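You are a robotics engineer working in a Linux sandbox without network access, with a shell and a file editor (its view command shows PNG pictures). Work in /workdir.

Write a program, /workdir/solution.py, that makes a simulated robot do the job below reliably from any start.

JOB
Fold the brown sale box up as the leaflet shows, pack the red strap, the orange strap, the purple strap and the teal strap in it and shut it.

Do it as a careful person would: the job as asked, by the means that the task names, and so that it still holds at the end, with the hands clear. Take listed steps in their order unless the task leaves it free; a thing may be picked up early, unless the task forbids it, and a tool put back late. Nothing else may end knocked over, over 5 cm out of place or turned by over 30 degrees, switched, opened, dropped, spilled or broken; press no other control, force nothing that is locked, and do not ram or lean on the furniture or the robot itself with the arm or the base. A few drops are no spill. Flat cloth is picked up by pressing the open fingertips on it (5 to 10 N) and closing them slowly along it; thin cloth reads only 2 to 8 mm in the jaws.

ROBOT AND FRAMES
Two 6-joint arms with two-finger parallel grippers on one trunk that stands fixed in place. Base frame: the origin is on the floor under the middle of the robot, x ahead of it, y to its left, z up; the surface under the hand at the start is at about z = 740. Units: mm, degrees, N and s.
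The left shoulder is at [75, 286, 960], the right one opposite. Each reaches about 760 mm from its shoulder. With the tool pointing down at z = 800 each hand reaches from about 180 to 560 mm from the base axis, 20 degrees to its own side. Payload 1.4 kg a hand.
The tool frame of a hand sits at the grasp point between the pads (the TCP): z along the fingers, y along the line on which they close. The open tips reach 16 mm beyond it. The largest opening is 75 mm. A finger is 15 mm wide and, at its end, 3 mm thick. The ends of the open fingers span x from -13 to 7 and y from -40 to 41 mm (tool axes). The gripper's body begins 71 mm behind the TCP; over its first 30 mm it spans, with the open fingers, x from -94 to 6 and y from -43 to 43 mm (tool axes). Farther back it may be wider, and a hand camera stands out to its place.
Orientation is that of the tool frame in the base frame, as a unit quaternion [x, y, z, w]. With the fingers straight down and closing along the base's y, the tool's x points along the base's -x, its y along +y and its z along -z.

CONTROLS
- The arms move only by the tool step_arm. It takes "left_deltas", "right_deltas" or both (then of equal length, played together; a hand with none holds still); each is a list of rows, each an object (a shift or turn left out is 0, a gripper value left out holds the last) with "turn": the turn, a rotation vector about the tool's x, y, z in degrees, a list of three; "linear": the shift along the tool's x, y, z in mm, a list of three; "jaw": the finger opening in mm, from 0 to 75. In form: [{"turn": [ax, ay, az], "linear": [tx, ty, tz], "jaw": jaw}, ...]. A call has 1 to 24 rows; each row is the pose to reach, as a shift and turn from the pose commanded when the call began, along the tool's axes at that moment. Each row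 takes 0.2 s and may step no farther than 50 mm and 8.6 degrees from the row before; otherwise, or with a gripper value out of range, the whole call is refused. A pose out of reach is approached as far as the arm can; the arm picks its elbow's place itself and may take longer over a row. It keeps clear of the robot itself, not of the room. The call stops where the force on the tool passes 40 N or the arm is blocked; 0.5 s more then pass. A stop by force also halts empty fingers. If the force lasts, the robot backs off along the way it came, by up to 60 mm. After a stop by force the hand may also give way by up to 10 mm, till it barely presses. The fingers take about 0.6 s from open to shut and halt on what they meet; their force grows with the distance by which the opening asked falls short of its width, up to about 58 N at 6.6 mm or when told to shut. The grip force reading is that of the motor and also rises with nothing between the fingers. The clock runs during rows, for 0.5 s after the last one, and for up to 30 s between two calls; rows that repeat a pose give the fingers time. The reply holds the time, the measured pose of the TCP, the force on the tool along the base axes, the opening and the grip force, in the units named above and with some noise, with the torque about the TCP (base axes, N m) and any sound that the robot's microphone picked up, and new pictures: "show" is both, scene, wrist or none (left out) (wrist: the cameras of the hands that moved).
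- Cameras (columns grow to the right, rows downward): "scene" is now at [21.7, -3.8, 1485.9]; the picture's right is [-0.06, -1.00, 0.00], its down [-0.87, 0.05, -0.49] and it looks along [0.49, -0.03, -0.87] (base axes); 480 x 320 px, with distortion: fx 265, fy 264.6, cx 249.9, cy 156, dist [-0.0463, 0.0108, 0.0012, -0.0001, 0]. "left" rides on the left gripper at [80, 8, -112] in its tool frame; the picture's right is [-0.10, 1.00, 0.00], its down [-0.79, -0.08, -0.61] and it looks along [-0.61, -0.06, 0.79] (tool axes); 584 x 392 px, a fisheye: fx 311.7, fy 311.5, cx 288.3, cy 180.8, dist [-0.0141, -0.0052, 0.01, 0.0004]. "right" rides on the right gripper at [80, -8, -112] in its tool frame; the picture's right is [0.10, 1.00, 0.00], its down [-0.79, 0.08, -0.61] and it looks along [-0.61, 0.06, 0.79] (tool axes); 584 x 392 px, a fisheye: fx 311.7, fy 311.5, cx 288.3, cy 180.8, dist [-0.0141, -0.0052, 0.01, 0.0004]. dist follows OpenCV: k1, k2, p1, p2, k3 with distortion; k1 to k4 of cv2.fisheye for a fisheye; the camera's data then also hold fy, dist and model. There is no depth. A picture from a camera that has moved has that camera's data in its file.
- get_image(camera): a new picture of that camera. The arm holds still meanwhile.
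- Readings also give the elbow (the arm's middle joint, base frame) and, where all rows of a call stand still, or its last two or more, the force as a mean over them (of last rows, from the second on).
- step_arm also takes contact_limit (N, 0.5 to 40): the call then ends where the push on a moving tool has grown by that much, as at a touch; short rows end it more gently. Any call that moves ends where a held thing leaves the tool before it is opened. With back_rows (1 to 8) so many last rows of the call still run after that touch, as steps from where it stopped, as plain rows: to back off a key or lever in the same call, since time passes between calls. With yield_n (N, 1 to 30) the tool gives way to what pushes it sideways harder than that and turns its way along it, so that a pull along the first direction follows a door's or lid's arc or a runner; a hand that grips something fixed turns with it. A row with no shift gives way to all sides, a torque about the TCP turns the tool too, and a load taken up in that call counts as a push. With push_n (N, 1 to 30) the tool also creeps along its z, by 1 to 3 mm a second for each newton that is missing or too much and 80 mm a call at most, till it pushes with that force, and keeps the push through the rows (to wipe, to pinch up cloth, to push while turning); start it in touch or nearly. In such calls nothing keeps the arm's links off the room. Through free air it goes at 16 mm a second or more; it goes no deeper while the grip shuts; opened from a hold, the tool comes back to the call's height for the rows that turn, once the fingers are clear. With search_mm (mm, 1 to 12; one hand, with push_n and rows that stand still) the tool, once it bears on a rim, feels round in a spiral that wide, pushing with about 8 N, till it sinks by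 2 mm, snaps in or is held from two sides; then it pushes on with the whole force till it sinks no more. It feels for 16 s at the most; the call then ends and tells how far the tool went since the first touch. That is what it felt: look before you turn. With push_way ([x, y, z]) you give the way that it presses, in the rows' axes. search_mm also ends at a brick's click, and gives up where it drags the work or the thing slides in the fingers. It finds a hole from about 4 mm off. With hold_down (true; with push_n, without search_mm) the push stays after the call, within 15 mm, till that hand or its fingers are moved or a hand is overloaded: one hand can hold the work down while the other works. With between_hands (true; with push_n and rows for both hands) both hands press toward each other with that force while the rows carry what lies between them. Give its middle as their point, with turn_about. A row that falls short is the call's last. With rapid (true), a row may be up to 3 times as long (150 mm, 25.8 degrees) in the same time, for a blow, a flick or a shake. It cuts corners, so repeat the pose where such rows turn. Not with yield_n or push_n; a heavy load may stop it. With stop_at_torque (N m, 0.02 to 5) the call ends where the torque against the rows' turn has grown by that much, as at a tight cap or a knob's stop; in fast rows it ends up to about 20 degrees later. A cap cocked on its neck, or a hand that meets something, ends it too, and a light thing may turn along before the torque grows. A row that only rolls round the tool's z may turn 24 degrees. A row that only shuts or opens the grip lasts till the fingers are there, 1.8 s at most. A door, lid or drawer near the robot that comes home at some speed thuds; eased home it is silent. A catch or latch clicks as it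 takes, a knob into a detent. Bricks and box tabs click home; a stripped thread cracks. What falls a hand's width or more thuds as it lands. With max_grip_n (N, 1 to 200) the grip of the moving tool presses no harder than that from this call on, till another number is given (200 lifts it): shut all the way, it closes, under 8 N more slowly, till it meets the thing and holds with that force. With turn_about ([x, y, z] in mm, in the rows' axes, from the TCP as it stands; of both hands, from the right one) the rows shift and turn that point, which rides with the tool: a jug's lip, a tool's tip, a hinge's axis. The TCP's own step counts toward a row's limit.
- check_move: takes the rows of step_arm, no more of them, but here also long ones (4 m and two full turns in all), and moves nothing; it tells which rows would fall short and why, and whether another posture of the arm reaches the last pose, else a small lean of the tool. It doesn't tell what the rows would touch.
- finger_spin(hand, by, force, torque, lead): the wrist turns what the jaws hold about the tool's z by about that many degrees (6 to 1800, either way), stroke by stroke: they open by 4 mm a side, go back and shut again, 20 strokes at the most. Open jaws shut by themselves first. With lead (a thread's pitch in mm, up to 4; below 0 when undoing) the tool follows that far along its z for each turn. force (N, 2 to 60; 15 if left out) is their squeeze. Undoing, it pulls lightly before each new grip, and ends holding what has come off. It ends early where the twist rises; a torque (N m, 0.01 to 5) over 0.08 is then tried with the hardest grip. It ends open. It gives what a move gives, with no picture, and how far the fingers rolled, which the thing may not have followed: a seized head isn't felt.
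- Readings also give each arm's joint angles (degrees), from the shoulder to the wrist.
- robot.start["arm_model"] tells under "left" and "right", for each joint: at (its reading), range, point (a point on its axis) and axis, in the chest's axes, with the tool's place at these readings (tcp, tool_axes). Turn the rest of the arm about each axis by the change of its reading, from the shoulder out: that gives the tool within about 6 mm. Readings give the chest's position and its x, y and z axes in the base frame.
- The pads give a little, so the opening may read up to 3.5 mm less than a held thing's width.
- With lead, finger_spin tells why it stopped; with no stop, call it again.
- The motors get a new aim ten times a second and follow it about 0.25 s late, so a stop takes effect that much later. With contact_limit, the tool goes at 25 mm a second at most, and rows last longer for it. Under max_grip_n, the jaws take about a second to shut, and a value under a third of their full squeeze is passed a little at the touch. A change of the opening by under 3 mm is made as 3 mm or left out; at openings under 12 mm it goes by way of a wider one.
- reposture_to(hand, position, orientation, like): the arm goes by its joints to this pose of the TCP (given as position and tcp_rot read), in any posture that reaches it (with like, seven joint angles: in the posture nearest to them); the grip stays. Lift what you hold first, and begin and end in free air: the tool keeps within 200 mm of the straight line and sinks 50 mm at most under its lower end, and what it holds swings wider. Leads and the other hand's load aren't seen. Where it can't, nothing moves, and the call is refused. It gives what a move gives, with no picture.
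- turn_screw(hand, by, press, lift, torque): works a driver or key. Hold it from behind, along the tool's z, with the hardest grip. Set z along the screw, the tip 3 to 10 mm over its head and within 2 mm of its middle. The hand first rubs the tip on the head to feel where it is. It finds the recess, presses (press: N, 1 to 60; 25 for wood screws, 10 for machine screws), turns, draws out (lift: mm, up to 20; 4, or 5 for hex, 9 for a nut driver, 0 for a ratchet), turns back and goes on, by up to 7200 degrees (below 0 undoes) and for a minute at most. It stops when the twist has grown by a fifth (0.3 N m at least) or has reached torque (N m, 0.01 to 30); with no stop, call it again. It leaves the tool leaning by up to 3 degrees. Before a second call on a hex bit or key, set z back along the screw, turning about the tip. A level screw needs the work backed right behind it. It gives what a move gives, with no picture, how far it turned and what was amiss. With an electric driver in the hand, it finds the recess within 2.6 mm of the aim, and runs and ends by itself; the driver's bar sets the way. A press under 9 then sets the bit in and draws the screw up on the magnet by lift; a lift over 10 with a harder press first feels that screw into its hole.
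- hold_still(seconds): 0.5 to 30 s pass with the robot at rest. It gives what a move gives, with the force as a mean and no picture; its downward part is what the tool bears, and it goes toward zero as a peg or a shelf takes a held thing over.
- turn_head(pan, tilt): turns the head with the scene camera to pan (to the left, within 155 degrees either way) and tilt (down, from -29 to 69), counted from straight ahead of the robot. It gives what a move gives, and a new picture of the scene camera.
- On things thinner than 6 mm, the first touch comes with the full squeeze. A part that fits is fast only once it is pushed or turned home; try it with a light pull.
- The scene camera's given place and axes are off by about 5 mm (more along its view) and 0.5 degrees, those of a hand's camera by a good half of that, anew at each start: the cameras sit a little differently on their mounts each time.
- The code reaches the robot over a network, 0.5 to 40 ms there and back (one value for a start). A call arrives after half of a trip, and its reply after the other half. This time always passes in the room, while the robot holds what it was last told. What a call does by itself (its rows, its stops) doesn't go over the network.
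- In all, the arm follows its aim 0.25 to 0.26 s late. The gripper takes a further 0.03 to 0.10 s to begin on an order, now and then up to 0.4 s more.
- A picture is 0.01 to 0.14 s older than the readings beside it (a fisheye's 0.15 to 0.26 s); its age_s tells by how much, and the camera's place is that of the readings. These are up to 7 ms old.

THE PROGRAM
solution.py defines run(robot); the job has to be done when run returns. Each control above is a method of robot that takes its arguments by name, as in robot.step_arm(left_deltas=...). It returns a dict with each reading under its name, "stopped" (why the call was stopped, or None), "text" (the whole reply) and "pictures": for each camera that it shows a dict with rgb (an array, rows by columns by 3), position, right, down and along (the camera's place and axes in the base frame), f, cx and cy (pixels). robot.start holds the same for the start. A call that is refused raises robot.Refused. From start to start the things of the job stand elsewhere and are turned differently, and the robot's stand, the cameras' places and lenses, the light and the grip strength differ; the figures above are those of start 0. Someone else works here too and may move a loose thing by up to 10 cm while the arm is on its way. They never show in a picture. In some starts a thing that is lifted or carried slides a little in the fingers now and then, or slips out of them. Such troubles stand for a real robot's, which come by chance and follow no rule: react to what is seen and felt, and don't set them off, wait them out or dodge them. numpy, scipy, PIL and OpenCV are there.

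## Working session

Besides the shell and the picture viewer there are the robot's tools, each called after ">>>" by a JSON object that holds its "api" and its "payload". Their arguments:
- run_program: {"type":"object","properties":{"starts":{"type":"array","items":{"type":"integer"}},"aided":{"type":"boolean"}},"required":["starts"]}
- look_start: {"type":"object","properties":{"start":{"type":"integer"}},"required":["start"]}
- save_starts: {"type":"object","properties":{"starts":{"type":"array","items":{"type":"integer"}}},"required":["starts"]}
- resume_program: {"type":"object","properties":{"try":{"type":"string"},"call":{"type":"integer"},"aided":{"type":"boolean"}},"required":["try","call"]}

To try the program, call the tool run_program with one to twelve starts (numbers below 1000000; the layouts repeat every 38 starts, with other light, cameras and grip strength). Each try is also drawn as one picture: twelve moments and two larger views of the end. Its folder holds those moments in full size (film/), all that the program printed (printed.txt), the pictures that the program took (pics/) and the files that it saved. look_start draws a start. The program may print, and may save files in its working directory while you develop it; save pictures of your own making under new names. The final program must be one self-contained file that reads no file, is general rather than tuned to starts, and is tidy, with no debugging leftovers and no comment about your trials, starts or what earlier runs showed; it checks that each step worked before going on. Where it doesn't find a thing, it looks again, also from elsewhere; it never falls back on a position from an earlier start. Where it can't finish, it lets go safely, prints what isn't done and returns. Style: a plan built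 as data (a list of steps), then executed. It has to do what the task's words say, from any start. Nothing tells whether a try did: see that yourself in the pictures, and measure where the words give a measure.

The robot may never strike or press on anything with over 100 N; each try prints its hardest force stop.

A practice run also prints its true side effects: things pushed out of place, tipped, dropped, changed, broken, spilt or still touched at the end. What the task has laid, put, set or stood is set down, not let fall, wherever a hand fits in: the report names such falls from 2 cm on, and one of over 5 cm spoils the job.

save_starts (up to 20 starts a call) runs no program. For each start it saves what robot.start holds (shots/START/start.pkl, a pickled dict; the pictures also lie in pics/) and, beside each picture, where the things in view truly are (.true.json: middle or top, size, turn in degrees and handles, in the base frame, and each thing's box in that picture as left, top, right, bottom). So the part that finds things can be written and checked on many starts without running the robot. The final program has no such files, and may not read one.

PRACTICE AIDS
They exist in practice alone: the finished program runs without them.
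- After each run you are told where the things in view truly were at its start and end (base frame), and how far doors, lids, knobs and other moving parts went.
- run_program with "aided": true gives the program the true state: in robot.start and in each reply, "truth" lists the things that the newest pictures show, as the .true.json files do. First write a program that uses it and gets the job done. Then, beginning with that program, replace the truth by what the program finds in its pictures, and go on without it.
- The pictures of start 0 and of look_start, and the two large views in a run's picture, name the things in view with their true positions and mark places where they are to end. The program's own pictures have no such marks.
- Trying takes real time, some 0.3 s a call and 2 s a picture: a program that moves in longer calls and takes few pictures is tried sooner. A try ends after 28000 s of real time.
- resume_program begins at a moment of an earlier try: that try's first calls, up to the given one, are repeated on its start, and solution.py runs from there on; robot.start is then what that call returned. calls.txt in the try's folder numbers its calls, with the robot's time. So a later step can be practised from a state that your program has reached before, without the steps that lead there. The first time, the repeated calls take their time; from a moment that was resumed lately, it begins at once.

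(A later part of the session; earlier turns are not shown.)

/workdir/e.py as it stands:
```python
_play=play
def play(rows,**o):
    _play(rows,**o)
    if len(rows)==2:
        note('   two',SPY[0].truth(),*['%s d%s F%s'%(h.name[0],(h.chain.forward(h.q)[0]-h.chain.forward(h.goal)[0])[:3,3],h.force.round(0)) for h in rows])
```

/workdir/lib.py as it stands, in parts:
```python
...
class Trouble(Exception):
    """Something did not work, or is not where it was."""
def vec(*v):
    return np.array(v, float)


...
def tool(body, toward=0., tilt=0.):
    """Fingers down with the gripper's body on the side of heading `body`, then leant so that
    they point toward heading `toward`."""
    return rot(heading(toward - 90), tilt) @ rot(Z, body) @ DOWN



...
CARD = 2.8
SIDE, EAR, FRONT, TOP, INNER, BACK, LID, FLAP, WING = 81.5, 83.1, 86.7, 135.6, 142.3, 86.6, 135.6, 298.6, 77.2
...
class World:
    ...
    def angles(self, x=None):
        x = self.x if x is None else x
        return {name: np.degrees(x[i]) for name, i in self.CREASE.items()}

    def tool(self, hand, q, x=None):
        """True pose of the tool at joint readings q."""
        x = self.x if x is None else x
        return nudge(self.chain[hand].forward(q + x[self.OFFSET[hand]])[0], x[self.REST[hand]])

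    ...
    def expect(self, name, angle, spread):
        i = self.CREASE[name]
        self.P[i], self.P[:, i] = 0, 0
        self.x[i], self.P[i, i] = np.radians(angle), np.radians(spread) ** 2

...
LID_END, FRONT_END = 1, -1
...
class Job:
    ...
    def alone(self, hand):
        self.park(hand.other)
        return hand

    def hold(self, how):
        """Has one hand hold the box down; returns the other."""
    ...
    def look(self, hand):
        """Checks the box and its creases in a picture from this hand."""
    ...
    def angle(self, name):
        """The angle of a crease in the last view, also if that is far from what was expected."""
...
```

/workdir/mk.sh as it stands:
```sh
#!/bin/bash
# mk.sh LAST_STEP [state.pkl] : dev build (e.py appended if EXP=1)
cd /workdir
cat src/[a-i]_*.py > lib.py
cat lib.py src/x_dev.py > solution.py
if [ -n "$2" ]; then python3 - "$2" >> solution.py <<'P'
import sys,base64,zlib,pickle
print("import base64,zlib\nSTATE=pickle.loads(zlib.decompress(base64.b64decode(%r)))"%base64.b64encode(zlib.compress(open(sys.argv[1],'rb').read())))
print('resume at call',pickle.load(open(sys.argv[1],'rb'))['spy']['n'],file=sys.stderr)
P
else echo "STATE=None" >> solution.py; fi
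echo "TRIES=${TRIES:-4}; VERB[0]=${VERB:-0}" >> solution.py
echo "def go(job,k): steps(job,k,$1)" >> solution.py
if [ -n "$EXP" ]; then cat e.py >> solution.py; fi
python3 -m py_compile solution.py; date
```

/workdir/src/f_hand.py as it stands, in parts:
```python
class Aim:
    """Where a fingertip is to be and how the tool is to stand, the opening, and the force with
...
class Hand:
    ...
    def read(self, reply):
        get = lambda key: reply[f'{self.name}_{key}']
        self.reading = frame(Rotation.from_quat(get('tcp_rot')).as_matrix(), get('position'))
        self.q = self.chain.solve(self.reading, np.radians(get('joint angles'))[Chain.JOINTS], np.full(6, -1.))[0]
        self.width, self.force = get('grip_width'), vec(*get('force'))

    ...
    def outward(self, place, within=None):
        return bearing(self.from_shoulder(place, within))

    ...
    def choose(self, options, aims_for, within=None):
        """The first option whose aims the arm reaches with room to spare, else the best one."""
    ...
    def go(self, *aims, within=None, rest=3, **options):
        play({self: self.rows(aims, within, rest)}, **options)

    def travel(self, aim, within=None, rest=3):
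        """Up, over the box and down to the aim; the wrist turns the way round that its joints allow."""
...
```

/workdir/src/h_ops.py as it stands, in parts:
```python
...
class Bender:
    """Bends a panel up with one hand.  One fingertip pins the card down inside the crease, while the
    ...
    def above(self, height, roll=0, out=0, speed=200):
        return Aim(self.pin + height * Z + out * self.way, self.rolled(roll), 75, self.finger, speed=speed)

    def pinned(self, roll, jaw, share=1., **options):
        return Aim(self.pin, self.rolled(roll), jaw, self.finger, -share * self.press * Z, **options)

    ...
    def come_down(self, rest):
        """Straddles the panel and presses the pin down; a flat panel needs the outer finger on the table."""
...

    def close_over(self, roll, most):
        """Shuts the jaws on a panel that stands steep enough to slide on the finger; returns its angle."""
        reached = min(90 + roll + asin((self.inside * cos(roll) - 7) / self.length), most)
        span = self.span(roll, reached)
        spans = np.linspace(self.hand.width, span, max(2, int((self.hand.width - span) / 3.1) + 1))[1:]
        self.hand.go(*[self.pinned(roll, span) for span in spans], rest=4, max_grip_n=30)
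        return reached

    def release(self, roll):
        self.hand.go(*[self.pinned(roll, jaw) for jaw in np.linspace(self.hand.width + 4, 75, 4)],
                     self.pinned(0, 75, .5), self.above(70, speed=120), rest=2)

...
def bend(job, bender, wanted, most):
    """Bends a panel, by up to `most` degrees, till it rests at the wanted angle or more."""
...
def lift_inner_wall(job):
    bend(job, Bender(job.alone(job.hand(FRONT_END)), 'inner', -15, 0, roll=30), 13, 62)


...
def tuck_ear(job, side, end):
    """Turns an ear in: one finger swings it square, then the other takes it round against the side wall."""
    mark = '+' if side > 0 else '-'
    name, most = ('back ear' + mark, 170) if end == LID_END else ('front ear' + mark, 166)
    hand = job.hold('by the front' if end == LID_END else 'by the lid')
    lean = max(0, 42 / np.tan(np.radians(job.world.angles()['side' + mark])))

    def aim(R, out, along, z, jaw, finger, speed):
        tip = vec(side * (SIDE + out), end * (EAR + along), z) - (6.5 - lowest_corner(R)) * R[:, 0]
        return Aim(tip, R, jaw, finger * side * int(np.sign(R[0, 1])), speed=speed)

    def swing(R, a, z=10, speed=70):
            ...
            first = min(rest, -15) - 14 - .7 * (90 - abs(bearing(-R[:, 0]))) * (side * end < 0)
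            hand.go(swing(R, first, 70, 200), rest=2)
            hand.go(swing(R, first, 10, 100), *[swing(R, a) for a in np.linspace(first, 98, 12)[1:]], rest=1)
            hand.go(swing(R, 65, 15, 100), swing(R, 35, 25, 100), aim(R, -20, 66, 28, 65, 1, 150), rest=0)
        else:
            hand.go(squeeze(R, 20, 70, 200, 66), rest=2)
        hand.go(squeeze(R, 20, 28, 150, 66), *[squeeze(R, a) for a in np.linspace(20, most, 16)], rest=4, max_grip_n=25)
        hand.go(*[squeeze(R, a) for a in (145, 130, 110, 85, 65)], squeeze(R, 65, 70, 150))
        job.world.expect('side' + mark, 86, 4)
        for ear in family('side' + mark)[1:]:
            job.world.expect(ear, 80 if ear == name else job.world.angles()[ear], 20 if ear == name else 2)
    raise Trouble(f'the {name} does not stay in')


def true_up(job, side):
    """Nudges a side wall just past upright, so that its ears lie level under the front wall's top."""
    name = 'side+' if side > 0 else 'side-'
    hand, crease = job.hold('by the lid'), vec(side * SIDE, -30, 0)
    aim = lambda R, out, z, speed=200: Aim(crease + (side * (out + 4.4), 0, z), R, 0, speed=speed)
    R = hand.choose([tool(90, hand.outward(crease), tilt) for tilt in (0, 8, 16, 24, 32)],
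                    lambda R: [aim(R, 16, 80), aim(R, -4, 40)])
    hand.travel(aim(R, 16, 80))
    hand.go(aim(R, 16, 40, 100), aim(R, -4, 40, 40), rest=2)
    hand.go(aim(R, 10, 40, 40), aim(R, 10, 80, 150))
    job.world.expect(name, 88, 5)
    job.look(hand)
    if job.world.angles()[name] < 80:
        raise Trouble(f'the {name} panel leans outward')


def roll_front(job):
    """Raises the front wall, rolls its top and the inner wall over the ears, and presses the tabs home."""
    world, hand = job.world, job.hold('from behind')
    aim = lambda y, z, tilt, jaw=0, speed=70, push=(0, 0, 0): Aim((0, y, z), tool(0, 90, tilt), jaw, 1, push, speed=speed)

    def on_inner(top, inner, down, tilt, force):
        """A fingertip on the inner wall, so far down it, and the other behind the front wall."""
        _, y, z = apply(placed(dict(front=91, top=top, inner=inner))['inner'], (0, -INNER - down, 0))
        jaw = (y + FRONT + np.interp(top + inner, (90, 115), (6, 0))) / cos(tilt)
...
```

```bash
cd /workdir && cat runs/090_start1/log.txt | cut -c1-200 | sed -n 1,140p; for r in 047 048 049 050 051 052 053; do echo "--- $r"; grep -v '^ *$' runs/${r}_start1/printed.txt | cut -c1-260 | head -30; done
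```

```text
== 4 fold the near side up | call 122 t233 
  v0 r 0.99/0.99 box [398.1 -97.3   0.9] err [10.1 -0.3 -0.1] FE+ ?(-4) | off: BE+ -10(-4)
    127 r d[-4.2 -1.6 -1. ] F[ 1. -1. 23.] w75 g1 
    128 r d[-3.  -2.3 -0.6] F[-2.  0. 21.] w69 g12 
    129 r d[-1.6  0.1  0. ] F[-4. -1. 20.] w59 g5 S- 53
    130 r d[1.1 1.  1.6] F[ 2.  0. -3.] w75 g0 S- 23
  v1 r 1.00/1.00 box [399.1 -94.3   0.9] err [11.1  2.7 -0.1] FE+ ?(-4) S- 17(23) | off: BE+ -10(-4)
    139 r d[-2.3 -0.2 -1.4] F[-0.  0. 23.] w75 g0 
    140 r d[-0.8  0.6 -0.6] F[-2. -1. 21.] w71 g8 
    141 r d[-9.1  0.5 -0. ] F[-3. -1. 19.] w53 g5 S- 66
    142 r d[1.5 2.8 0.7] F[ 0. -1. -2.] w75 g0 S- 33
  v2 r 1.00/0.97 box [398.9 -94.    0.8] err [10.9  3.  -0.2] FE+ ?(-4) S- 30(33) | off: BE+ -10(-4)
    149 r d[-0.3  2.3 -0.8] F[-1.  1. 24.] w75 g0 
    150 r d[-1.   1.4 -0.4] F[-2.  1. 21.] w61 g4 S- 47
    151 r d[-0.7  2.   0. ] F[-4. -1. 20.] w43 g0 S- 98
    152 r d[3.6 3.  1.2] F[ 1.  1. -3.] w75 g0 S- 49
  v3 r 1.00/0.97 box [399.6 -92.4   0.8] err [11.6  4.6 -0.2] FE+ ?(-4) S- 47(49) | off: BE+ -10(-4)
    160 r d[-3.1 -1.2 -0.6] F[-2.  0. 23.] w75 g0 
    161 r d[-3.9 -1.  -0.4] F[-1. -1. 21.] w62 g1 S- 56
    162 r d[-5.3 -0.2 -0.1] F[-5. -2. 20.] w23 g2 S- 132
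    163 r d[-6.  -0.5  0.1] F[-4. -0. 19.] w20 g5 BE- -2 FE- -2 S- 135
    164 r d[1.8 2.4 1.6] F[ 2.  1. -2.] w74 g0 S- 72
  v4 r 1.00/0.96 box [399.8 -91.6   0.8] err [11.8  5.4 -0.2] FE+ ?(-4) S- 70(72) | off: BE+ -10(-4)
    168 r d[-6.1  0.7  3.3] F[-10.  -2.   7.] w0 g46 BE- -5 FE- -5 S- 139
    169 r d[-5.5  0.7  1. ] F[-6. -0. 20.] w0 g46 BE- -21 FE- -21 S- 146
    170 r d[-1.1  0.3 -2.7] F[-3. -2.  1.] w75 g0 BE- -7 FE- -7 S- 83
  v5 r 1.00/0.97 box [399.4 -90.4   0.5] err [11.4  6.6 -0.5] FE+ ?(-4) S- 82(83) FE- ?(-7) BE- -11(-7) | off: BE+ -10(-4)
    174 r d[-4.   0.5  2.8] F[-9. -2.  6.] w0 g37 BE- -11 FE- -10 S- 141
    175 r d[-3.9  0.8 -0.2] F[-5.  0. 22.] w0 g36 BE- -28 FE- -28 S- 149
    176 r d[ 0.9  1.1 -2.1] F[-2. -2. -0.] w74 g0 BE- -10 FE- -10 S- 86
  v6 r 1.00/0.97 box [400.3 -93.9   0.8] err [11.3  4.1 -0.2] FE+ ?(-4) S- 85(86) FE- ?(-10) BE- -13(-10) | off: BE+ -10(-4)
== 5 lift the edge of the inner wall | call 177 t351 
  v7 r 0.79/0.75 box [395.6 -99.8   0.8] err [ 6.6 -1.8 -0.2] FE+ -5(-4) FE- -8(-10) | off: BE+ -10(-4)
    185 r d[-3.4 -4.  -1.7] F[-1.  3. 24.] w74 g0 
    186 r d[-3.1 -7.  -1.7] F[-1.  0. 24.] w66 g10 box+0-3+0° 
    187 r d[ 0.8 -1.   0.4] F[-2. -1. 20.] w55 g0 
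  v8 r 0.87/0.83 box [ 396.2 -100.7    0.7] err [ 7.2 -1.7 -0.3] I 1(-0)  
    194 r d[-0.1 -2.5 -1.8] F[-2.  4. 24.] w74 g0 
    195 r d[-0.2 -4.8 -1.7] F[-1.  1. 24.] w68 g7 
    196 r d[ 0.5 -2.8  0.1] F[-3. -3. 20.] w57 g4 T 24 I 15
    197 r d[ 2.6 -0.5 -0.5] F[-0. -0. -2.] w75 g0 T 6 I 0
  v9 r 0.88/0.88 box [ 395.7 -102.3    0.8] err [ 5.7 -2.3 -0.2] I 8(0) | off: T 0(6)
    202 r d[-2.8 -1.7 -2.1] F[-2. -0. 22.] w75 g0 
    203 r d[-2.9 -1.2 -1.9] F[-0. -2. 22.] w69 g12 
    204 r d[ 0.9 -3.9 -0.1] F[-2. -4. 21.] w57 g2 T 29 I 16
    205 r d[ 2.8 -1.2 -0.4] F[-1.  0. -2.] w75 g0 T 9 I 1
  v10 r 0.90/0.84 box [ 396.4 -100.4    1. ] err [ 6.4 -0.4 -0. ] I 11(1) | off: T 0(9)
    211 r d[-0.1 -2.3 -1.4] F[-3. -1. 24.] w75 g0 
    212 r d[-0.  -3.7 -1.5] F[-0. -2. 21.] w67 g12 
    213 r d[ 0.7 -4.8  0.2] F[-4. -4. 21.] w54 g2 T 31 I 16
    214 r d[ 3.9 -2.  -0.2] F[ 0.  0. -2.] w75 g0 T 10 I 2
  v11 r 0.93/0.83 box [ 396.  -100.8    0.8] err [ 6.  -2.8 -0.2] I 15(2) | off: T 0(10)
== 6 turn the far back ear in | call 215 t440 
  v12 r 0.94 box [ 397.3 -101.4    0.8] err [ 7.3 -3.4 -0.2]  | off: T 0(10) I 15(2)
    221 r d[-0.5 -1.3 -0.6] F[-1. -1. 17.] w75 g0 
  v13 l 0.82 box [ 398.9 -101.2    0.6] err [ 8.9 -3.2 -0.4]  | off: T 0(10) I 15(2)
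    225 l d[ 4.2  9.8 -0.3] F[-3.  4.  1.] w66 g0 BE+ 85
    226 l d[-0.4  0.9 -2.3] F[ 5. -3. -2.] w66 g0 BE+ 42
    227 l d[-0.1  5.2 -2.9] F[-0.  0.  1.] w13 g12 BE+ 172
    228 l d[-0.2  0.6 -3.1] F[-0.  0. -2.] w54 g0 BE+ 92
  v14 l 0.96/0.96 box [ 399.8 -100.5    0.6] err [ 9.8 -2.5 -0.4] S+ 82(83) BE+ 87(92) | off: T 0(10) I 15(2)
== 7 turn the near back ear in | call 229 t472 
  v15 l 0.88 box [ 399.4 -100.2    0.7] err [ 9.4 -2.2 -0.3]  | off: T 0(10) I 15(2)
    233 l d[-4.   5.  -1.7] F[-4.  3.  1.] w65 g0 BE- 89 S+ 82 BE+ 110
    234 l d[-0.9  1.2  0.1] F[ 5. -3. -2.] w65 g0 BE- 44 BE+ 92
    235 l d[-3.1 11.8 -4.5] F[-1.  3.  3.] w17 g23 BE- 172 S- 94
    236 l d[ 1.7  0.2 -0.7] F[-0. -1. -2.] w58 g0 BE- 93 S- 85
  v16 l 0.93/0.88 box [401.8 -99.8   1. ] err [10.8 -0.8 -0. ] S- 83(85) BE- 91(93) | off: T 0(10) I 15(2)
== 8 turn the far front ear in | call 237 t492 
  v17 l 0.93 box [400.8 -99.6   0.6] err [ 9.8 -0.6 -0.4]  | off: T 0(10) I 15(2)
    245 l d[ 1.4  3.6 -0.3] F[-0. -2. 18.] w75 g0 
  v18 r 0.85 box [ 399.1 -100.3    0.4] err [ 8.1 -1.3 -0.6]  | off: T 0(10) I 15(2)
    249 r d[ 0.6 -2.3 -0.1] F[-1. -1.  0.] w66 g0 T 9 FE+ 96 S+ 87
    250 r d[-0.2 -1.9 -0.9] F[-5.  0.  1.] w66 g0 FE+ 47
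    251 r d[-0.7 -1.2  0. ] F[-3. -2.  1.] w14 g1 FE+ 164 S+ 89
    252 r d[-0.4 -2.1 -2.8] F[-0.  0. -1.] w52 g0 FE+ 95 S+ 83
  v19 r 0.87/0.84 box [ 399.3 -100.9    0.4] err [ 8.3 -1.9 -0.6] S+ 83(83) FE+ 96(95) | off: T 0(9) I 15(2)
== 9 turn the near front ear in | call 253 t534 
  v20 r 0.81 box [ 399.4 -100.     0.5] err [ 8.4 -1.  -0.5]  | off: T 0(9) I 15(2)
    257 r d[-1.5 -3.4 -1.5] F[-3. -1.  1.] w64 g0 FE- 92 S- 88 FE+ 100
    258 r d[-0.7 -0.9 -1.3] F[ 3.  1. -3.] w64 g0 FE- 45 S- 84 FE+ 95
    259 r d[-2.9 -1.2 -3.3] F[ 2.  1. -1.] w12 g0 FE- 170 S- 91
    260 r d[0.6 1.2 0.2] F[ 2.  1. -2.] w51 g0 FE- 94 S- 86
  v21 r 0.89/0.80 box [ 396.1 -101.7    1.8] err [ 5.1 -2.7  0.8] S- 90(86) FE- 95(94) | off: T 0(9) I 15(2)
== 10 set the near side upright | call 261 t554 
    264 r d[-4.   1.6 -1.6] F[-4. -2.  0.] w0 g0 S- 88
  v22 r 0.84/0.80 box [ 396.9 -100.1    0.5] err [ 5.9 -1.1 -0.5] S- 90(87) | off: T 0(9) I 15(2)
== 11 set the far side upright | call 266 t567 
    268 r d[ 7.2  0.7 -2.2] F[ 6.  1. -1.] w0 g0 S+ 92 tilt1
    269 r d[ 0.3 -0.1 -0.9] F[ 2.  2. -0.] w0 g0 S+ 84
  v23 r 0.92/0.76 box [401.9 -99.3   0.9] err [10.9 -0.3 -0.1] S+ 86(84) | off: T 0(9) I 15(2)
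== 12 roll the front wall over the ears and lock it | call 270 t574 
  v24 l 0.98 box [400.4 -99.9   0.4] err [ 9.4 -0.9 -0.6]  | off: T 0(9) I 14(2)
    276 l d[-3.1  8.3 -6. ] F[-0.  1. 22.] w75 g0 
  v25 r 0.85 box [ 397.4 -102.3    0.5] err [ 6.4 -3.3 -0.5]  | off: T 0(9) I 14(2)
    280 r d[-0.2 -5.8 -1.6] F[ 1. -2.  0.] w0 g14 F 81 T 22 I 8
    281 r d[  0.2 -15.5   1.4] F[-3. -6.  6.] w40 g0 FE- 115 F 92 T 57 I 11 S- 86 FE+ 103
    282 r d[  0.1 -19.4  16.2] F[-2. -6. 13.] w37 g0 T 68
    283 r d[  0.  -18.1  30.8] F[-2. -4. 19.] w37 g0 FE- 112 T 70 I 12
    284 r d[  0.3 -10.7  34.5] F[ 2. -1. 22.] w26 g0 FE- 107 T 90 I 9 S- 92 S+ 91
    285 r d[ 1.3  7.1 36.5] F[ 1.  1. 16.] w0 g46 FE- 98 F 88 T 87 I 3 S- 88 FE+ 98 S+ 88
    286 r d[ 1.1  5.3 36.2] F[-4. -2. 16.] w0 g46 FE- 100 F 91 T 86 FE+ 100
    288 r d[-2.   4.1 38.7] F[-1. -2. 33.] w0 g46 T 87
    292 r d[-2.1  4.1 38.7] F[-1. -1. 30.] w0 g45 
    293 r d[ 1.9  8.2 36.5] F[ 0.  1. 16.] w0 g46 FE- 96
    296 r d[-2.3  4.  38.4] F[-1. -0. 31.] w0 g46 T 89
    298 r d[ 1.2  5.3 36.2] F[-2. -1. 17.] w0 g46 T 87
    300 r d[-1.4  4.1 38.2] F[-2. -1. 32.] w0 g46 T 89
    301 r d[ 1.2  5.5 41.3] F[-2. -2. 16.] w30 g0 FE- 89 F 75 T 95 I 10 S- 90 FE+ 93 S+ 90
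    302 r d[-0.9  1.9  2.5] F[ 0. -0. -0.] w0 g45 F 64 T 62 I 5 S- 87 S+ 84
Trouble in "roll the front wall over the ears and lock it": the tabs of the inner wall did not click home
  v26 s 1.00/0.95 box [ 401.3 -100.6    0.4] err [ 9.3 -1.6 -0.6] F 48(52) T 64(52) I 55(4) | off: FE- 94(89)
  v27 l 0.99 box [ 400.  -100.9    0.2] err [ 8.  -1.9 -0.8]  | off: T 64(52) I 55(4) FE- 94(89)
    314 l d[-3.3  5.4 -4.2] F[-2.  3. 23.] w75 g0 
  v28 r 0.70 box [398.6 -99.2   0.1] err [ 6.6 -0.2 -0.9]  | off: T 64(52) I 55(4) FE- 95(89)
    318 r d[-1.4 -1.8 -3. ] F[-1. -2. -1.] w0 g17 F 71 T 59
    319 r d[ 0.4 -3.9  5.7] F[-5. -3.  8.] w41 g0 F 63 T 95 FE+ 91
    320 r d[  0.3 -10.3  15.2] F[-3. -4. 13.] w38 g0 FE- 93 T 97 I 12 S- 90 FE+ 95 S+ 89
    321 r d[ 0.5 -7.2 27.7] F[-2. -2. 16.] w35 g0 FE- 102 F 65 T 83 I 30 FE+ 99
    322 r d[ 0.7 -0.8 35. ] F[ 0.  1. 21.] w28 g5 I 32
    323 r d[ 1.8  9.8 35.5] F[-2.  1. 16.] w0 g46 T 87 I 25
    326 r d[-0.9  6.  37.9] F[-2. -2. 32.] w0 g46 F 66 I 27 FE+ 100
    330 r d[-2.8  5.9 37.2] F[ 1. -1. 30.] w0 g46 
    334 r d[-1.3  6.8 37.3] F[-2. -0. 32.] w0 g46 T 85
    338 r d[-2.2  6.4 37. ] F[-1. -1. 31.] w0 g46 
    339 r d[ 2.1 20.1 42.3] F[-2.  2. 17.] w30 g0 FE- 99 FE+ 98
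    340 r d[ -0.9 -10.1   7.2] F[ 1. -1.  2.] w4 g25 FE- 94 F 52 T 57 I 9 S- 87 FE+ 92 S+ 84
Trouble in "roll the front wall over the ears and lock it": the tabs of the inner wall did not click home
FAILED 12 roll the front wall over the ears and lock it
--- 047
ear t0 az85 | 40 BE- -17 FE- -17 S- 89 FE+ 34 S+ 88 BE+ -13 | 98 FE+ 92 | r FE+ 45 | 80 w58 FE+ 75 S+ 86 | 130 w53 FE+ 121 S+ 83 | 162 w18 FE+ 159 S+ 88 | r tip [  72.1 -109.2   66.9] F[ 0.  0. -2.] w51 g0 | box+0+0+0° FE+ 81
ear t0 az85 | 40 FE- 32 | 98 FE- 92 FE+ 100 | r FE- 45 S- 86 | 80 w59 FE- 82 | 130 w52 FE- 127 FE+ 81 | 162 w18 FE- 164 S- 91 | r tip [ -65.6 -112.4   69.7] F[ 0.  1. -1.] w51 g0 | box+0+0+0° FE- 82 S- 85
== mark fe call 212
ear t0 az71 | 40 BE+ 31 | 98 S+ 86 BE+ 99 | r BE+ 49 | 80 w62 BE+ 75 | 130 w55 S+ 84 BE+ 128 | 170 w13 BE+ 172 | l tip [ 79.8 100.6  69.2] F[-0.  0. -2.] w54 g0 | box+1-0+0° BE+ 89
  look left 0.58 box [390.  -87.6] 0.6 err [-11.    0.7] 0.4 
ear t0 az64 | 40 BE- 38 S- 88 | 98 BE- 94 S- 86 S+ 82 BE+ 118 | r BE- 46 S- 85 BE+ 89 | 80 w64 BE- 84 | 130 w59 BE- 124 | 170 w19 BE- 172 S- 92 | l tip [-68.4 119.4  69.5] F[-0.  0. -1.] w57 g0 | box+1-0-1° BE- 89 S- 86
== mark be call 243
== mark held call 254
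in r tip [  -1.7 -184.3    1.1] F[ -1. -10.   0.] w75 g0 | box+0+0+0° 
28 r tip [  -1.4 -179.4   28.5] F[ -1. -11.   0.] w75 g1 | box+0+0+0° F 6 T 10 I 10
top r tip [   3.7 -127.    61.7] F[-0. -0. -2.] w75 g0 | box+0+0+0° F 0 T 3 I -2
off r tip [   0.9 -199.2   38.3] F[-1.  0.  1.] w75 g0 | box+0+0+0° 
== mark lift call 263
in r tip [   2.9 -190.4    3.3] F[ 4. -8. -0.] w0 g11 | box+0+0+0° 
arc r tip [  2.3 -75.2  84.2] F[-3. -1. -1.] w0 g12 | box+0+0+0° 
top70 r tip [  1.8 -49.6  62.3] F[-3. -1.  1.] w44 g0 | box+0+0+0° 
top100 r tip [  1.9 -46.4  44.6] F[-4. -1.  1.] w43 g0 | box+0+0+0° 
top130 r tip [  1.9 -53.1  28.9] F[-2. -2.  0.] w32 g0 | box+0+0+0° T 4
top160 r tip [ -0.5 -68.2  19.4] F[0. 0. 1.] w19 g0 | box+0+0+0° FE+ 78
top180 r tip [ -0.4 -78.2  16.5] F[1. 0. 1.] w9 g0 | box+0+0+0° FE+ 76
pinch r tip [ -1.5 -84.6  15.2] F[-1.  1.  1.] w0 g46 | box+0+0+0° 
open r tip [ -1.  -64.5  15. ] F[-0.  1.  2.] w40 g0 | box+0+0+0° FE+ 64
up r tip [  4.3 -64.   86.9] F[ 2.  1. -2.] w40 g0 | box+0+0+0° 
== mark front call 278
--- 048
inner d20 |-6 w62 x11 BE- -17 FE- -17 S- 88 FE+ -13 S+ 88 BE+ -13 |26 w55 x13 T 16 I 19 | rest T 1 I 3
inner d20 |-6 w62 x13  |32 w53 x11 T 18 I 24 | rest T 2 I 6
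inner d20 |-2 w70 x21  |32 w59 x20 T 17 I 38 | rest T 4 I 14
ear t0 az71 | 40 BE+ 29 | 98 S+ 87 BE+ 100 | r BE+ 50 | 80 w62 BE+ 76 | 130 w55 S+ 85 BE+ 127 | 170 w13 BE+ 172 | l tip [77.  99.8 67.4] F[ 1. -2. -2.] w54 g0 | box+1-0+0° S+ 84 BE+ 87
  look left 0.54 box [390.9 -91.5] 0.4 err [-10.9   0.5] 0.6 
ear t10 az64 | 40 BE- 38 | 98 BE- 94 S- 87 S+ 81 BE+ 113 | r BE- 46 S- 85 BE+ 87 | 80 w65 BE- 81 | 130 w60 BE- 123 | 170 w18 BE- 172 S- 95 | l tip [-66.6 119.5  66.5] F[-1.  1. -1.] w58 g0 | box-0-0-1° BE- 88 S- 86
== mark be call 249
ear t0 az85 | 40 T 3 FE+ 34 | 98 FE+ 96 | r FE+ 47 | 80 w59 FE+ 75 S+ 86 | 130 w53 FE+ 127 S+ 81 | 164 w14 FE+ 164 S+ 90 | r tip [  78.3 -108.9   66.4] F[-0.  0. -2.] w52 g0 | box+0+0+0° FE+ 82
ear t0 az85 | 40 FE- 32 | 98 FE- 94 S- 89 FE+ 102 | r FE- 46 | 80 w59 FE- 80 S- 87 | 130 w52 FE- 129 | 164 w13 FE- 169 S- 91 | r tip [ -70.1 -113.8   68.9] F[ 1.  1. -2.] w52 g0 | box+0+0+0° FE- 85
== mark fe call 280
upright t0 S- 92 | r tip [-96.4 -26.9  79. ] F[ 0.  0. -2.] w0 g0 | box+0+0+0° S- 89
upright t0 FE+ 82 S+ 92 tilt1 | r tip [ 94.9 -28.5  72.8] F[ 1.  1. -2.] w0 g0 | box+0+0+0° S+ 89
== mark held call 294
in r tip [   2.6 -183.1    3.4] F[ 2. -4.  0.] w0 g12 | box+0+0+0° 
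arc r tip [ -0.8 -91.8  61.9] F[ 1. -2. -1.] w0 g12 | box+0+0+0° FE- 89 F 84 T 9 I 18 S- 88 FE+ 89 S+ 85
top45 20 r tip [ -1.3 -83.3  60.1] F[ 1. -7. 11.] w0 g12 | box+0+0+0° FE- 97 F 91 T 15 FE+ 96
top90 15 r tip [ -0.8 -87.6  57.3] F[-3. -4. 17.] w0 g12 | box+0+0+0° FE- 94 T 7 I 17 FE+ 93
top90 40 r tip [ -0.7 -87.6  57.5] F[-2. -6. 19.] w34 g0 | box+0+0+0° FE- 96 T 10 FE+ 94
top90 70 r tip [  -5.2 -101.7   23.1] F[ 1. -3.  5.] w26 g0 | box+0+0+0° FE- 91 T 11 I 20 FE+ 91
top90 90 r tip [  -4.3 -102.1   20.4] F[-2. -2.  3.] w14 g0 | box+0+0+0° T 9
pinch r tip [ -2.  -97.4  21.1] F[-2. -6. -1.] w0 g38 | box+0+0+0° T 12 I 23
press r tip [  -0.3 -101.1   13.7] F[ 0. -4. 12.] w0 g38 | box+0+0+0° T 14
open r tip [  -0.7 -102.4   16. ] F[ -2. -10.   0.] w39 g0 | box+0+0+0° FE- 121 I 17 S- 86 FE+ 107
up r tip [  0.5 -74.5  85.4] F[-1. -2. -1.] w40 g0 | box+0+0+1° FE- 90 T 8 I 19 FE+ 90
== mark front call 310
--- 049
in r tip [   3.4 -184.     3.9] F[ 5. -5. -0.] w0 g12 | box+0+0+0° BE- 88 FE- 85 T 3 I 14 S- 89 FE+ 82 S+ 89 BE+ 87
arc r tip [  0.  -83.   76.4] F[-0. -2. -1.] w0 g12 | box+0+0+0° FE- 89 F 85 T 10 I 22 S- 88 FE+ 89 S+ 85
top35 20 r tip [ -0.2 -62.7  72. ] F[ 0. -3.  5.] w33 g0 | box+0+0+0° FE- 90 F 91 T 22 I 37 FE+ 91
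top65 20 r tip [  0.2 -55.4  56.8] F[-3. -1.  5.] w37 g0 | box+0+0+0° T 52 I 38 FE+ 93
top88 25 r tip [  0.1 -57.3  41.7] F[-3. -1.  5.] w33 g0 | box+0+0+0° T 81 S- 89 S+ 88
top90 45 r tip [  0.5 -63.8  36.2] F[-3. -1.  6.] w26 g1 | box+0+0+0° F 88 T 96 S- 90 FE+ 90 S+ 90
   !! stop stopped in row 4 (right hand): the held thing left the tool; the commanded pose is now the measured one
top90 70 r tip [ -0.9 -71.5  32.7] F[ 1. -0. -0.] w18 g4 | box-1+1+1° FE- 90 I 60
top90 90 r tip [  0.3 -74.8  32. ] F[ 2.  4. 10.] w17 g22 | box-1+1+1° T 95 I 65
pinch r tip [  0.5 -72.5  32.3] F[-1. -1.  5.] w16 g28 | box-1+1+1° F 89 T 93 I 66
press r tip [  0.  -73.1  31.5] F[-0. -0. 21.] w16 g28 | box-1+1+1° 
open r tip [  0.2 -55.4  19.7] F[ 1.  0. -0.] w40 g0 | box+0-5+1° F 88 T 90 I 55
up r tip [  4.5 -51.7 109.5] F[ 0.  1. -1.] w40 g0 | box-1-10+0° FE- 87 F 51 T 54 I 36 FE+ 86 S+ 89
== mark front call 317
--- 050
in r tip [   3.9 -184.7    3.7] F[ 4. -6.  0.] w0 g11 | box+0+0+0° BE- 88 FE- 85 T 3 I 14 S- 89 FE+ 82 S+ 89 BE+ 87
arc r tip [ -0.8 -83.2  75.9] F[-0. -2. -2.] w0 g12 | box+0+0+0° FE- 89 F 86 T 10 I 22 S- 87 FE+ 89 S+ 85
top65 20 r tip [ -0.5 -55.1  56.1] F[-3. -3.  3.] w41 g0 | box+0+0+0° FE- 90 F 91 T 54 I 38 FE+ 94
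top88 25 r tip [ -0.3 -53.6  38.7] F[-2. -1.  5.] w38 g0 | box+0+0+0° T 84 I 37 S- 89 S+ 89
top90 45 r tip [  1.  -54.7  24.2] F[-3. -0.  4.] w35 g1 | box+0+0+0° F 89 T 97 I 41 S- 90 FE+ 91 S+ 90
top90 62 r tip [  1.1 -65.   16.1] F[0. 1. 4.] w28 g1 | box+0+0+0° I 59 FE+ 90
== mark rolled call 305
pinch8 r tip [  1.1 -66.5  13.3] F[3. 3. 0.] w24 g12 | box+0+0+0° T 96 I 64
pinch14 r tip [  1.1 -66.7  13.3] F[ 2.  3. -1.] w23 g11 | box+0+0+0° 
pinch20 r tip [  1.1 -66.8  13.2] F[ 2.  2. -0.] w22 g17 | box-0-1+0° T 92 I 69
pinch28 r tip [  0.6 -74.6  13.6] F[2. 0. 0.] w13 g21 | box-0-1+0° T 71 I 104
pinch40 r tip [  0.7 -78.9  13.4] F[3. 2. 1.] w9 g31 | box-0-1+0° I 109
open r tip [  0.4 -58.6  12.3] F[-3. -1.  1.] w30 g0 | box-0-1+0° T 70
up r tip [  2.1 -59.2 110.2] F[ 1.  0. -2.] w40 g0 | box-0-1+0° 
== mark front call 313
--- 051
press0 r tip [  0.5 -80.8  56. ] F[-1. -1.  4.] w0 g43 | box-0-1+0° BE- 88 FE- 90 F 90 T 70 I 108 S- 90 FE+ 90 S+ 90 BE+ 87
press5 r tip [  0.9 -81.7  55.7] F[-2. -1.  8.] w0 g43 | box-0-1+0° 
press10 r tip [  0.9 -81.9  55.3] F[-2. -1. 15.] w0 g43 | box-0-1+0° 
press15 r tip [  0.9 -82.1  55. ] F[-1.  0. 20.] w0 g44 | box-0-1+0° 
press20 r tip [  0.9 -82.3  54.7] F[-2. -1. 24.] w0 g44 | box-0-1+0° 
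press25 r tip [  0.3 -82.1  54.4] F[-0. -0. 29.] w0 g44 | box-0-1+0° 
up r tip [  3.3 -84.2  79.6] F[ 0. -0. -2.] w75 g0 | box-0-1+0° FE- 87 F 52 T 53 I 64 FE+ 86 S+ 89
   !! stop stopped in row 5 (right hand): the held thing left the tool; the commanded pose is now the measured one
   !! stop stopped in row 1 (right hand): the held thing left the tool; the commanded pose is now the measured one
pinch30 r tip [  -1.  -136.4    9.2] F[ 2. -0.  2.] w3 g30 | box-4+50+1° FE- 84 F 3 T 67 I 24 S- 89 FE+ 65
t the tool's z of: [100.0, -140.0]
chest position: [-0.0, -0.1, 960.2]
chest axes: [[1.0, 0.0, 0.0], [0.0, 1.0, 0.0], [0.0, 0.0, 1.0]]
head pan, tilt: [-5.5, 60.6]
stops so far: 1, the hardest at 40 N
pinch45 r tip [  -1.2 -136.1    9.2] F[-1.  0.  2.] w3 g60 | box-4+50+1° T 69 I 21
t the tool's z of: [100.0, -140.0]
chest position: [-0.0, -0.1, 960.2]
chest axes: [[1.0, 0.0, 0.0], [0.0, 1.0, 0.0], [0.0, 0.0, 1.0]]
head pan, tilt: [-5.5, 60.6]
stops so far: 1, the hardest at 40 N
pinch60 r tip [  -1.2 -136.     9.2] F[-0. -0.  2.] w3 g60 | box-4+50+1° 
t the tool's z of: [100.0, -140.0]
chest position: [-0.0, -0.1, 960.2]
chest axes: [[1.0, 0.0, 0.0], [0.0, 1.0, 0.0], [0.0, 0.0, 1.0]]
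head pan, tilt: [-5.5, 60.6]
stops so far: 1, the hardest at 40 N
up r tip [   6.  -148.1   78.5] F[-0. -1. -1.] w75 g0 | box-5+64+1° F 15 T 54 I 40 FE+ 68 S+ 86
TROUBLE the right hand does not reach that far
--- 052
pinch32 F89.2 T72.1 I100.5 r tip [  1.  -74.7  15.9] F[ 4.  1. -0.] w14 g21 | box+0+0+0° BE- 88 FE- 90 F 89 T 72 I 100 S- 90 FE+ 90 S+ 90 BE+ 87
ease15 F89.8 T69.5 I108.9 r tip [  0.2 -77.3  15.8] F[-4. -2.  0.] w10 g14 | box+0+0+0° T 70 I 109
ease7 F89.9 T69.5 I109.0 r tip [  0.1 -77.2  15.8] F[-5. -3. -1.] w10 g8 | box+0+0+0° 
down F89.9 T69.4 I109.2 r tip [  0.4 -77.8   9.7] F[ 0. -1. 12.] w10 g8 | box+0+0+0° 
pinch45 F90.0 T70.3 I109.9 r tip [ -0.8 -79.9  10.9] F[ 2.  2. -6.] w8 g45 | box+0-1+1° I 110
ease15 F90.0 T70.3 I109.8 r tip [ -1.6 -77.7  11. ] F[-1. -1. -0.] w9 g19 | box+0-1+1° 
ease7 F90.0 T70.4 I109.7 r tip [ -0.2 -77.3  11. ] F[-0. -1.  0.] w9 g8 | box-0-1+0° T 70
   !! heard: click, click
down F89.8 T80.0 I100.4 r tip [  0.7 -78.    8.3] F[-1. -1. 11.] w9 g8 | box-0-1+0° T 80 I 100
open F89.5 T79.6 I99.4 r tip [ -0.9 -64.9   8.6] F[-1.  0. -2.] w30 g0 | box-0-1+0° I 99
up F89.5 T79.6 I99.4 r tip [  1.8 -59.6 106.8] F[-0. -1. -0.] w40 g0 | box-0-1+0° 
== mark front call 315
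--- 053
press0 r tip [  0.4 -81.2  54.8] F[ 1. -0.  4.] w1 g0 | box-0-1+0° BE- 88 FE- 90 F 90 T 80 I 99 S- 90 FE+ 90 S+ 90 BE+ 87
press12 r tip [  0.5 -81.6  53.9] F[ 2.  1. 16.] w1 g1 | box-0-1+0° 
press22 r tip [  0.6 -81.8  52.5] F[-1. -1. 26.] w1 g0 | box-0-1+0° T 88 I 91
up r tip [  2.8 -80.6  90.4] F[-0.  1. -2.] w1 g0 | box-0-1+0° 
== mark seated call 325
flap d29 |-6 w62 x22  |18 w58 x26 FL 34 | rest FL 11
flap d29 |-2 w68 x30  |30 w51 x24 FL 65 | rest FL 31
flap d32 |0 w68 x32 FL 32 |30 w21 x31 FL 137 | rest FL 70
flap d53 |27 w40 x54 FL 132 |5 w37 x55 FL 161 F19 | rest FL 88
flap d56 |26 w39 x56 FL 137 |5 w39 x57 FL 161 F19 | rest FL 93
flap d56 |26 w41 x57 FL 132 |5 w41 x58 FL 157 F18 | rest FL 93
flap d56 |26 w41 x59 FL 135 |5 w41 x60 FL 160 F19 | rest FL 94
== mark flap call 392
  look left 0.58 box [379.1 -92. ] 0.1 err [-6.1 -2. ] 0.9 
wing+ d28 |-6 w52 x12  |18 w31 x7 W+ 4 | rest 
  look left 0.53 box [380.2 -91.4] -0.3 err [-6.1 -3.6] 1.3 
wing+ d28 |-6 w47 x10  |18 w28 x5 W+ 10 | rest 
  look left 0.53 box [381.1 -94.5] -0.7 err [-6.1 -0.6] 0.7 
wing+ d29 |-2 w68 x29  |30 w47 x12 W+ 46 | rest W+ 25
wing+ d30 |-2 w68 x32  |30 w42 x33 W+ 94 | rest W+ 47
  look left 0.61 box [380.1 -98.1] 1.3 err [-8.2 -0.8] 0.7 
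wing+ d39 |18 w57 x33 W+ 68 |38 w27 x29 W+ 118 |5 w27 x29 W+ 96 F15 | rest W+ 63
wing+ d49 |31 w35 x40 W+ 118 |5 w33 x34 W+ 99 F14 | rest W+ 64
wing+ d49 |30 w36 x44 W+ 117 |5 w35 x38 W+ 99 F16 | rest W+ 65
   !! left hand OOR: row 4 (row 4: the arm would meet the robot's body; short by 25.0 mm and 0.0 degrees)
   !! left hand OOR: row 1 (row 1: the arm would meet the robot's body; short by 17.0 mm and 2.0 degrees)
TROUBLE blocked
```

```bash
cd /workdir && python3 - <<'P'
import re
s=open('src/h_ops.py').read()
s=s.replace('''    def close_over(self, roll, most):''','''    def crack(self, rest):
        """Lifts a low panel with the pin drawn right up to its crease, so that no other crease gives."""
        hand, first = self.hand, self.come_down(rest)
        hand.go(self.pinned(first, 75, .25), rest=0)
        self.pin = self.crease - 3 * self.way + CARD * Z
        hand.go(self.pinned(first - 1, self.length + 3, .25, speed=30), max_grip_n=11)
        squeeze = lambda roll, **options: self.pinned(roll, self.length - 4, span=self.length + 2, **options)
        hand.go(self.pinned(first - 1, self.length + 3), squeeze(first - 1))
        last = hand.choose(range(self.roll, 20, -4), lambda roll: [squeeze(roll)])
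        hand.go(squeeze(10, speed=30), squeeze(last, speed=50), rest=4)
        self.release(last)

    def close_over(self, roll, most):''')
s=s.replace('''    bend(job, Bender(job.alone(job.hand(FRONT_END)), 'inner', -15, 0, roll=30), 13, 62)
''','''    """Breaks the crease of the inner wall, so that a fingertip can get under its edge."""
    hand = job.alone(job.hand(FRONT_END))
    bender = Bender(hand, 'inner', -15, 0, roll=44)
    hand.travel(bender.above(70))
    for _ in range(4):
        job.look(hand)
        rest = job.angle('inner')
        if rest >= 11:
            return
        job.world.expect('inner', 15, 12)
        bender.crack(rest)
    raise Trouble('the inner wall stays flat')
''')
open('src/h_ops.py','w').write(s)
P
TRIES=1 VERB=1 ./mk.sh 5 runs/090_start1/s05.pkl
```

```text
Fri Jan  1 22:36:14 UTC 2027resume at call 177
```

>>> {"api": "resume_program", "payload": {"try": "090_start1", "call": 177, "aided": true}}

```text
start 1: the program ran to its end; ended at 381 s after 14 calls; force stops 0; side effects: none; picture: runs/091_start1/film.png
truly, at the start (base frame, mm): brown sale box middle [390.0, -96.0, 741.0], turned 1.0 degrees; red strap middle [642.0, 340.0, 750.0], turned 92.0 degrees; brown sale box inside top [390.0, -94.0, 743.0], turned 1.0 degrees; orange strap middle [520.0, 357.0, 750.0], turned -107.0 degrees; purple strap middle [430.0, -369.0, 750.0], turned 40.0 degrees; teal strap middle [517.0, -411.0, 750.0], turned 61.0 degrees; brown sale box left lid wing middle [289.0, 122.0, 741.0], turned to 0.0 degrees (shut 90.0, open 0.0); brown sale box lid middle [385.0, 121.0, 741.0], turned to 0.0 degrees (shut 90.0, open 0.0); brown sale box left back ear middle [282.0, 12.0, 741.0], turned to 0.0 degrees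 (shut 90.0, open 0.0); brown sale box back wall middle [387.0, 15.0, 741.0], turned to -0.0 degrees (shut 90.0, open 0.0); brown sale box left front ear middle [287.0, -211.0, 741.0], turned to -0.0 degrees (shut 90.0, open 0.0); brown sale box front wall middle [393.0, -207.0, 741.0], turned to -0.0 degrees (shut 90.0, open 0.0); brown sale box wall top middle [394.0, -235.0, 741.0], turned to -0.0 degrees (shut 90.0, open 0.0); brown sale box inner wall middle [395.0, -263.0, 741.0], turned to 0.0 degrees (shut 90.0, open 0.0); brown sale box lid flap middle [382.0, 222.0, 741.0], turned to 0.0 degrees (shut 90.0, open 0.0); brown sale box left side middle [284.0, -99.0, 741.0], turned to -0.0 degrees (shut 90.0, open 0.0)
truly, at the end (base frame, mm): brown sale box middle [389.0, -99.0, 742.0], turned 1.0 degrees; red strap middle [529.0, 274.0, 750.0], turned 84.0 degrees; brown sale box inside top [389.0, -97.0, 743.0], turned 1.0 degrees; orange strap middle [520.0, 357.0, 750.0], turned -107.0 degrees; purple strap middle [525.0, -319.0, 750.0], turned 48.0 degrees; teal strap middle [517.0, -411.0, 750.0], turned 61.0 degrees; brown sale box inner wall middle [392.0, -265.0, 749.0], turned to 17.7 degrees (shut 90.0, open 0.0); brown sale box wall top middle [391.0, -238.0, 742.0], turned to -0.4 degrees (shut 90.0, open 0.0); brown sale box front wall middle [391.0, -210.0, 742.0], turned to -0.1 degrees (shut 90.0, open 0.0); brown sale box left front ear middle [302.0, -213.0, 766.0], turned to -10.2 degrees (shut 90.0, open 0.0); brown sale box right front ear middle [477.0, -210.0, 766.0], turned to -4.1 degrees (shut 90.0, open 0.0); brown sale box left side middle [306.0, -100.0, 766.0], turned to 86.3 degrees (shut 90.0, open 0.0); brown sale box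 right side middle [473.0, -98.0, 766.0], turned to 83.7 degrees (shut 90.0, open 0.0); brown sale box back wall middle [387.0, 12.0, 742.0], turned to 0.0 degrees (shut 90.0, open 0.0); brown sale box left back ear middle [299.0, 10.0, 766.0], turned to -10.4 degrees (shut 90.0, open 0.0); brown sale box right back ear middle [473.0, 13.0, 766.0], turned to -4.3 degrees (shut 90.0, open 0.0)
truly, parts that move: brown sale box left lid wing turns from 90 (shut) to 0 (open) degrees: 0 at the start, 0 to 0.1 on the way, 0.1 at the end; brown sale box lid turns from 90 (shut) to 0 (open) degrees: 0 at the start, 0 to 0 on the way, 0 at the end; brown sale box left back ear turns from 90 (shut) to 0 (open) degrees: 0 at the start, -28 to 0 on the way, -10.4 at the end; brown sale box back wall turns from 90 (shut) to 0 (open) degrees: -0 at the start, -0 to -0 on the way, 0 at the end; brown sale box left front ear turns from 90 (shut) to 0 (open) degrees: -0 at the start, -27.9 to -0 on the way, -10.2 at the end; brown sale box front wall turns from 90 (shut) to 0 (open) degrees: -0 at the start, -0.1 to -0 on the way, -0.1 at the end; brown sale box wall top turns from 90 (shut) to 0 (open) degrees: -0 at the start, -0.4 to 1.1 on the way, -0.4 at the end; brown sale box inner wall turns from 90 (shut) to 0 (open) degrees: 0 at the start, 0 to 45.8 on the way, 17.7 at the end
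```

```bash
cd /workdir && cat $(ls -d runs/*|tail -1)/log.txt | cut -c1-160
```

```text
== 5 lift the edge of the inner wall | call 177 t351 
  v0 r 0.81/0.79 box [395.5 -99.7   0.8] err [ 6.5 -1.7 -0.2] FE+ -5(-4) FE- -8(-10) | off: BE+ -9(-4)
    181 r d[-2.8 -1.  -1.6] F[-0.  1.  1.] w74 g0 
    185 r d[ 1.8 -2.8 -1.6] F[-2.  5. 24.] w74 g0 
    186 r d[ 3.2 -0.7  1.7] F[3. 2. 5.] w74 g0 
    187 r d[2.7 3.5 2.3] F[ 2. -0.  2.] w55 g0 
    188 r d[ 2.  -7.7 -1.4] F[ 1.  1. 22.] w42 g6 
    189 r d[2.5 0.9 1.8] F[-2. -3. 21.] w42 g5 I 46
    190 r d[ 2.  -1.3 -0.4] F[-1. -0. -3.] w75 g0 I 18
  v1 r 0.88/0.84 box [ 393.7 -100.7    0.8] err [ 4.7 -1.7 -0.2] I 19(18)  
== 6 | call 191 t381
```

```bash
cd /workdir && python3 - <<'P'
s=open('src/h_ops.py').read()
s=s.replace("""('back ear' + mark, 170) if end == LID_END else ('front ear' + mark, 166)""","""('back ear' + mark, 166) if end == LID_END else ('front ear' + mark, 152)""")
s=s.replace("""        job.world.expect('side' + mark, 86, 4)
        for ear in""","""        most = min(most + 8, 172)
        job.world.expect('side' + mark, 86, 4)
        for ear in""")
a=s.index('def true_up'); b=s.index('def roll_front')
s=s[:a]+'''def nudge_panel(job, hand, name, place, way, past):
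    """Pushes an upright panel with shut fingers, till it is so far past this place; returns its angle."""
    aim = lambda R, on, up=0, speed=200: Aim(place + (on - 4.4) * way + up * Z, R, 0, speed=speed)
    R = hand.choose([tool(90 * abs(way[0]), hand.outward(place), tilt) for tilt in (0, 8, 16, 24, 32)],
                    lambda R: [aim(R, -18, 40), aim(R, past)])
    hand.travel(aim(R, -18, 40))
    hand.go(aim(R, -18, 0, 100), aim(R, past, 0, 40), rest=2)
    hand.go(aim(R, -10, 0, 40), aim(R, -10, 40, 150))
    job.world.expect(name, 86, 6)
    job.look(hand)
    return job.angle(name)


def true_up(job, side):
    """Sets a side wall upright, so that its front ear lies level under the top of the front wall, and
    takes that ear back if it has gone in too far to lie against the wall."""
    hand, mark = job.hold('by the lid'), '+' if side > 0 else '-'
    if job.world.angles()['front ear' + mark] > 89:
        nudge_panel(job, hand, 'front ear' + mark, vec(side * (SIDE - 42), -EAR, 38), -Y, 6)
    if nudge_panel(job, hand, 'side' + mark, vec(side * SIDE, -30, 40), -side * X, 4) < 80:
        raise Trouble('the side wall leans outward')


'''+s[b:]
open('src/h_ops.py','w').write(s)
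P
TRIES=1 ./mk.sh 12 runs/091_start1/s06.pkl
```

```text
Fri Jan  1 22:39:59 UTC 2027resume at call 191
```

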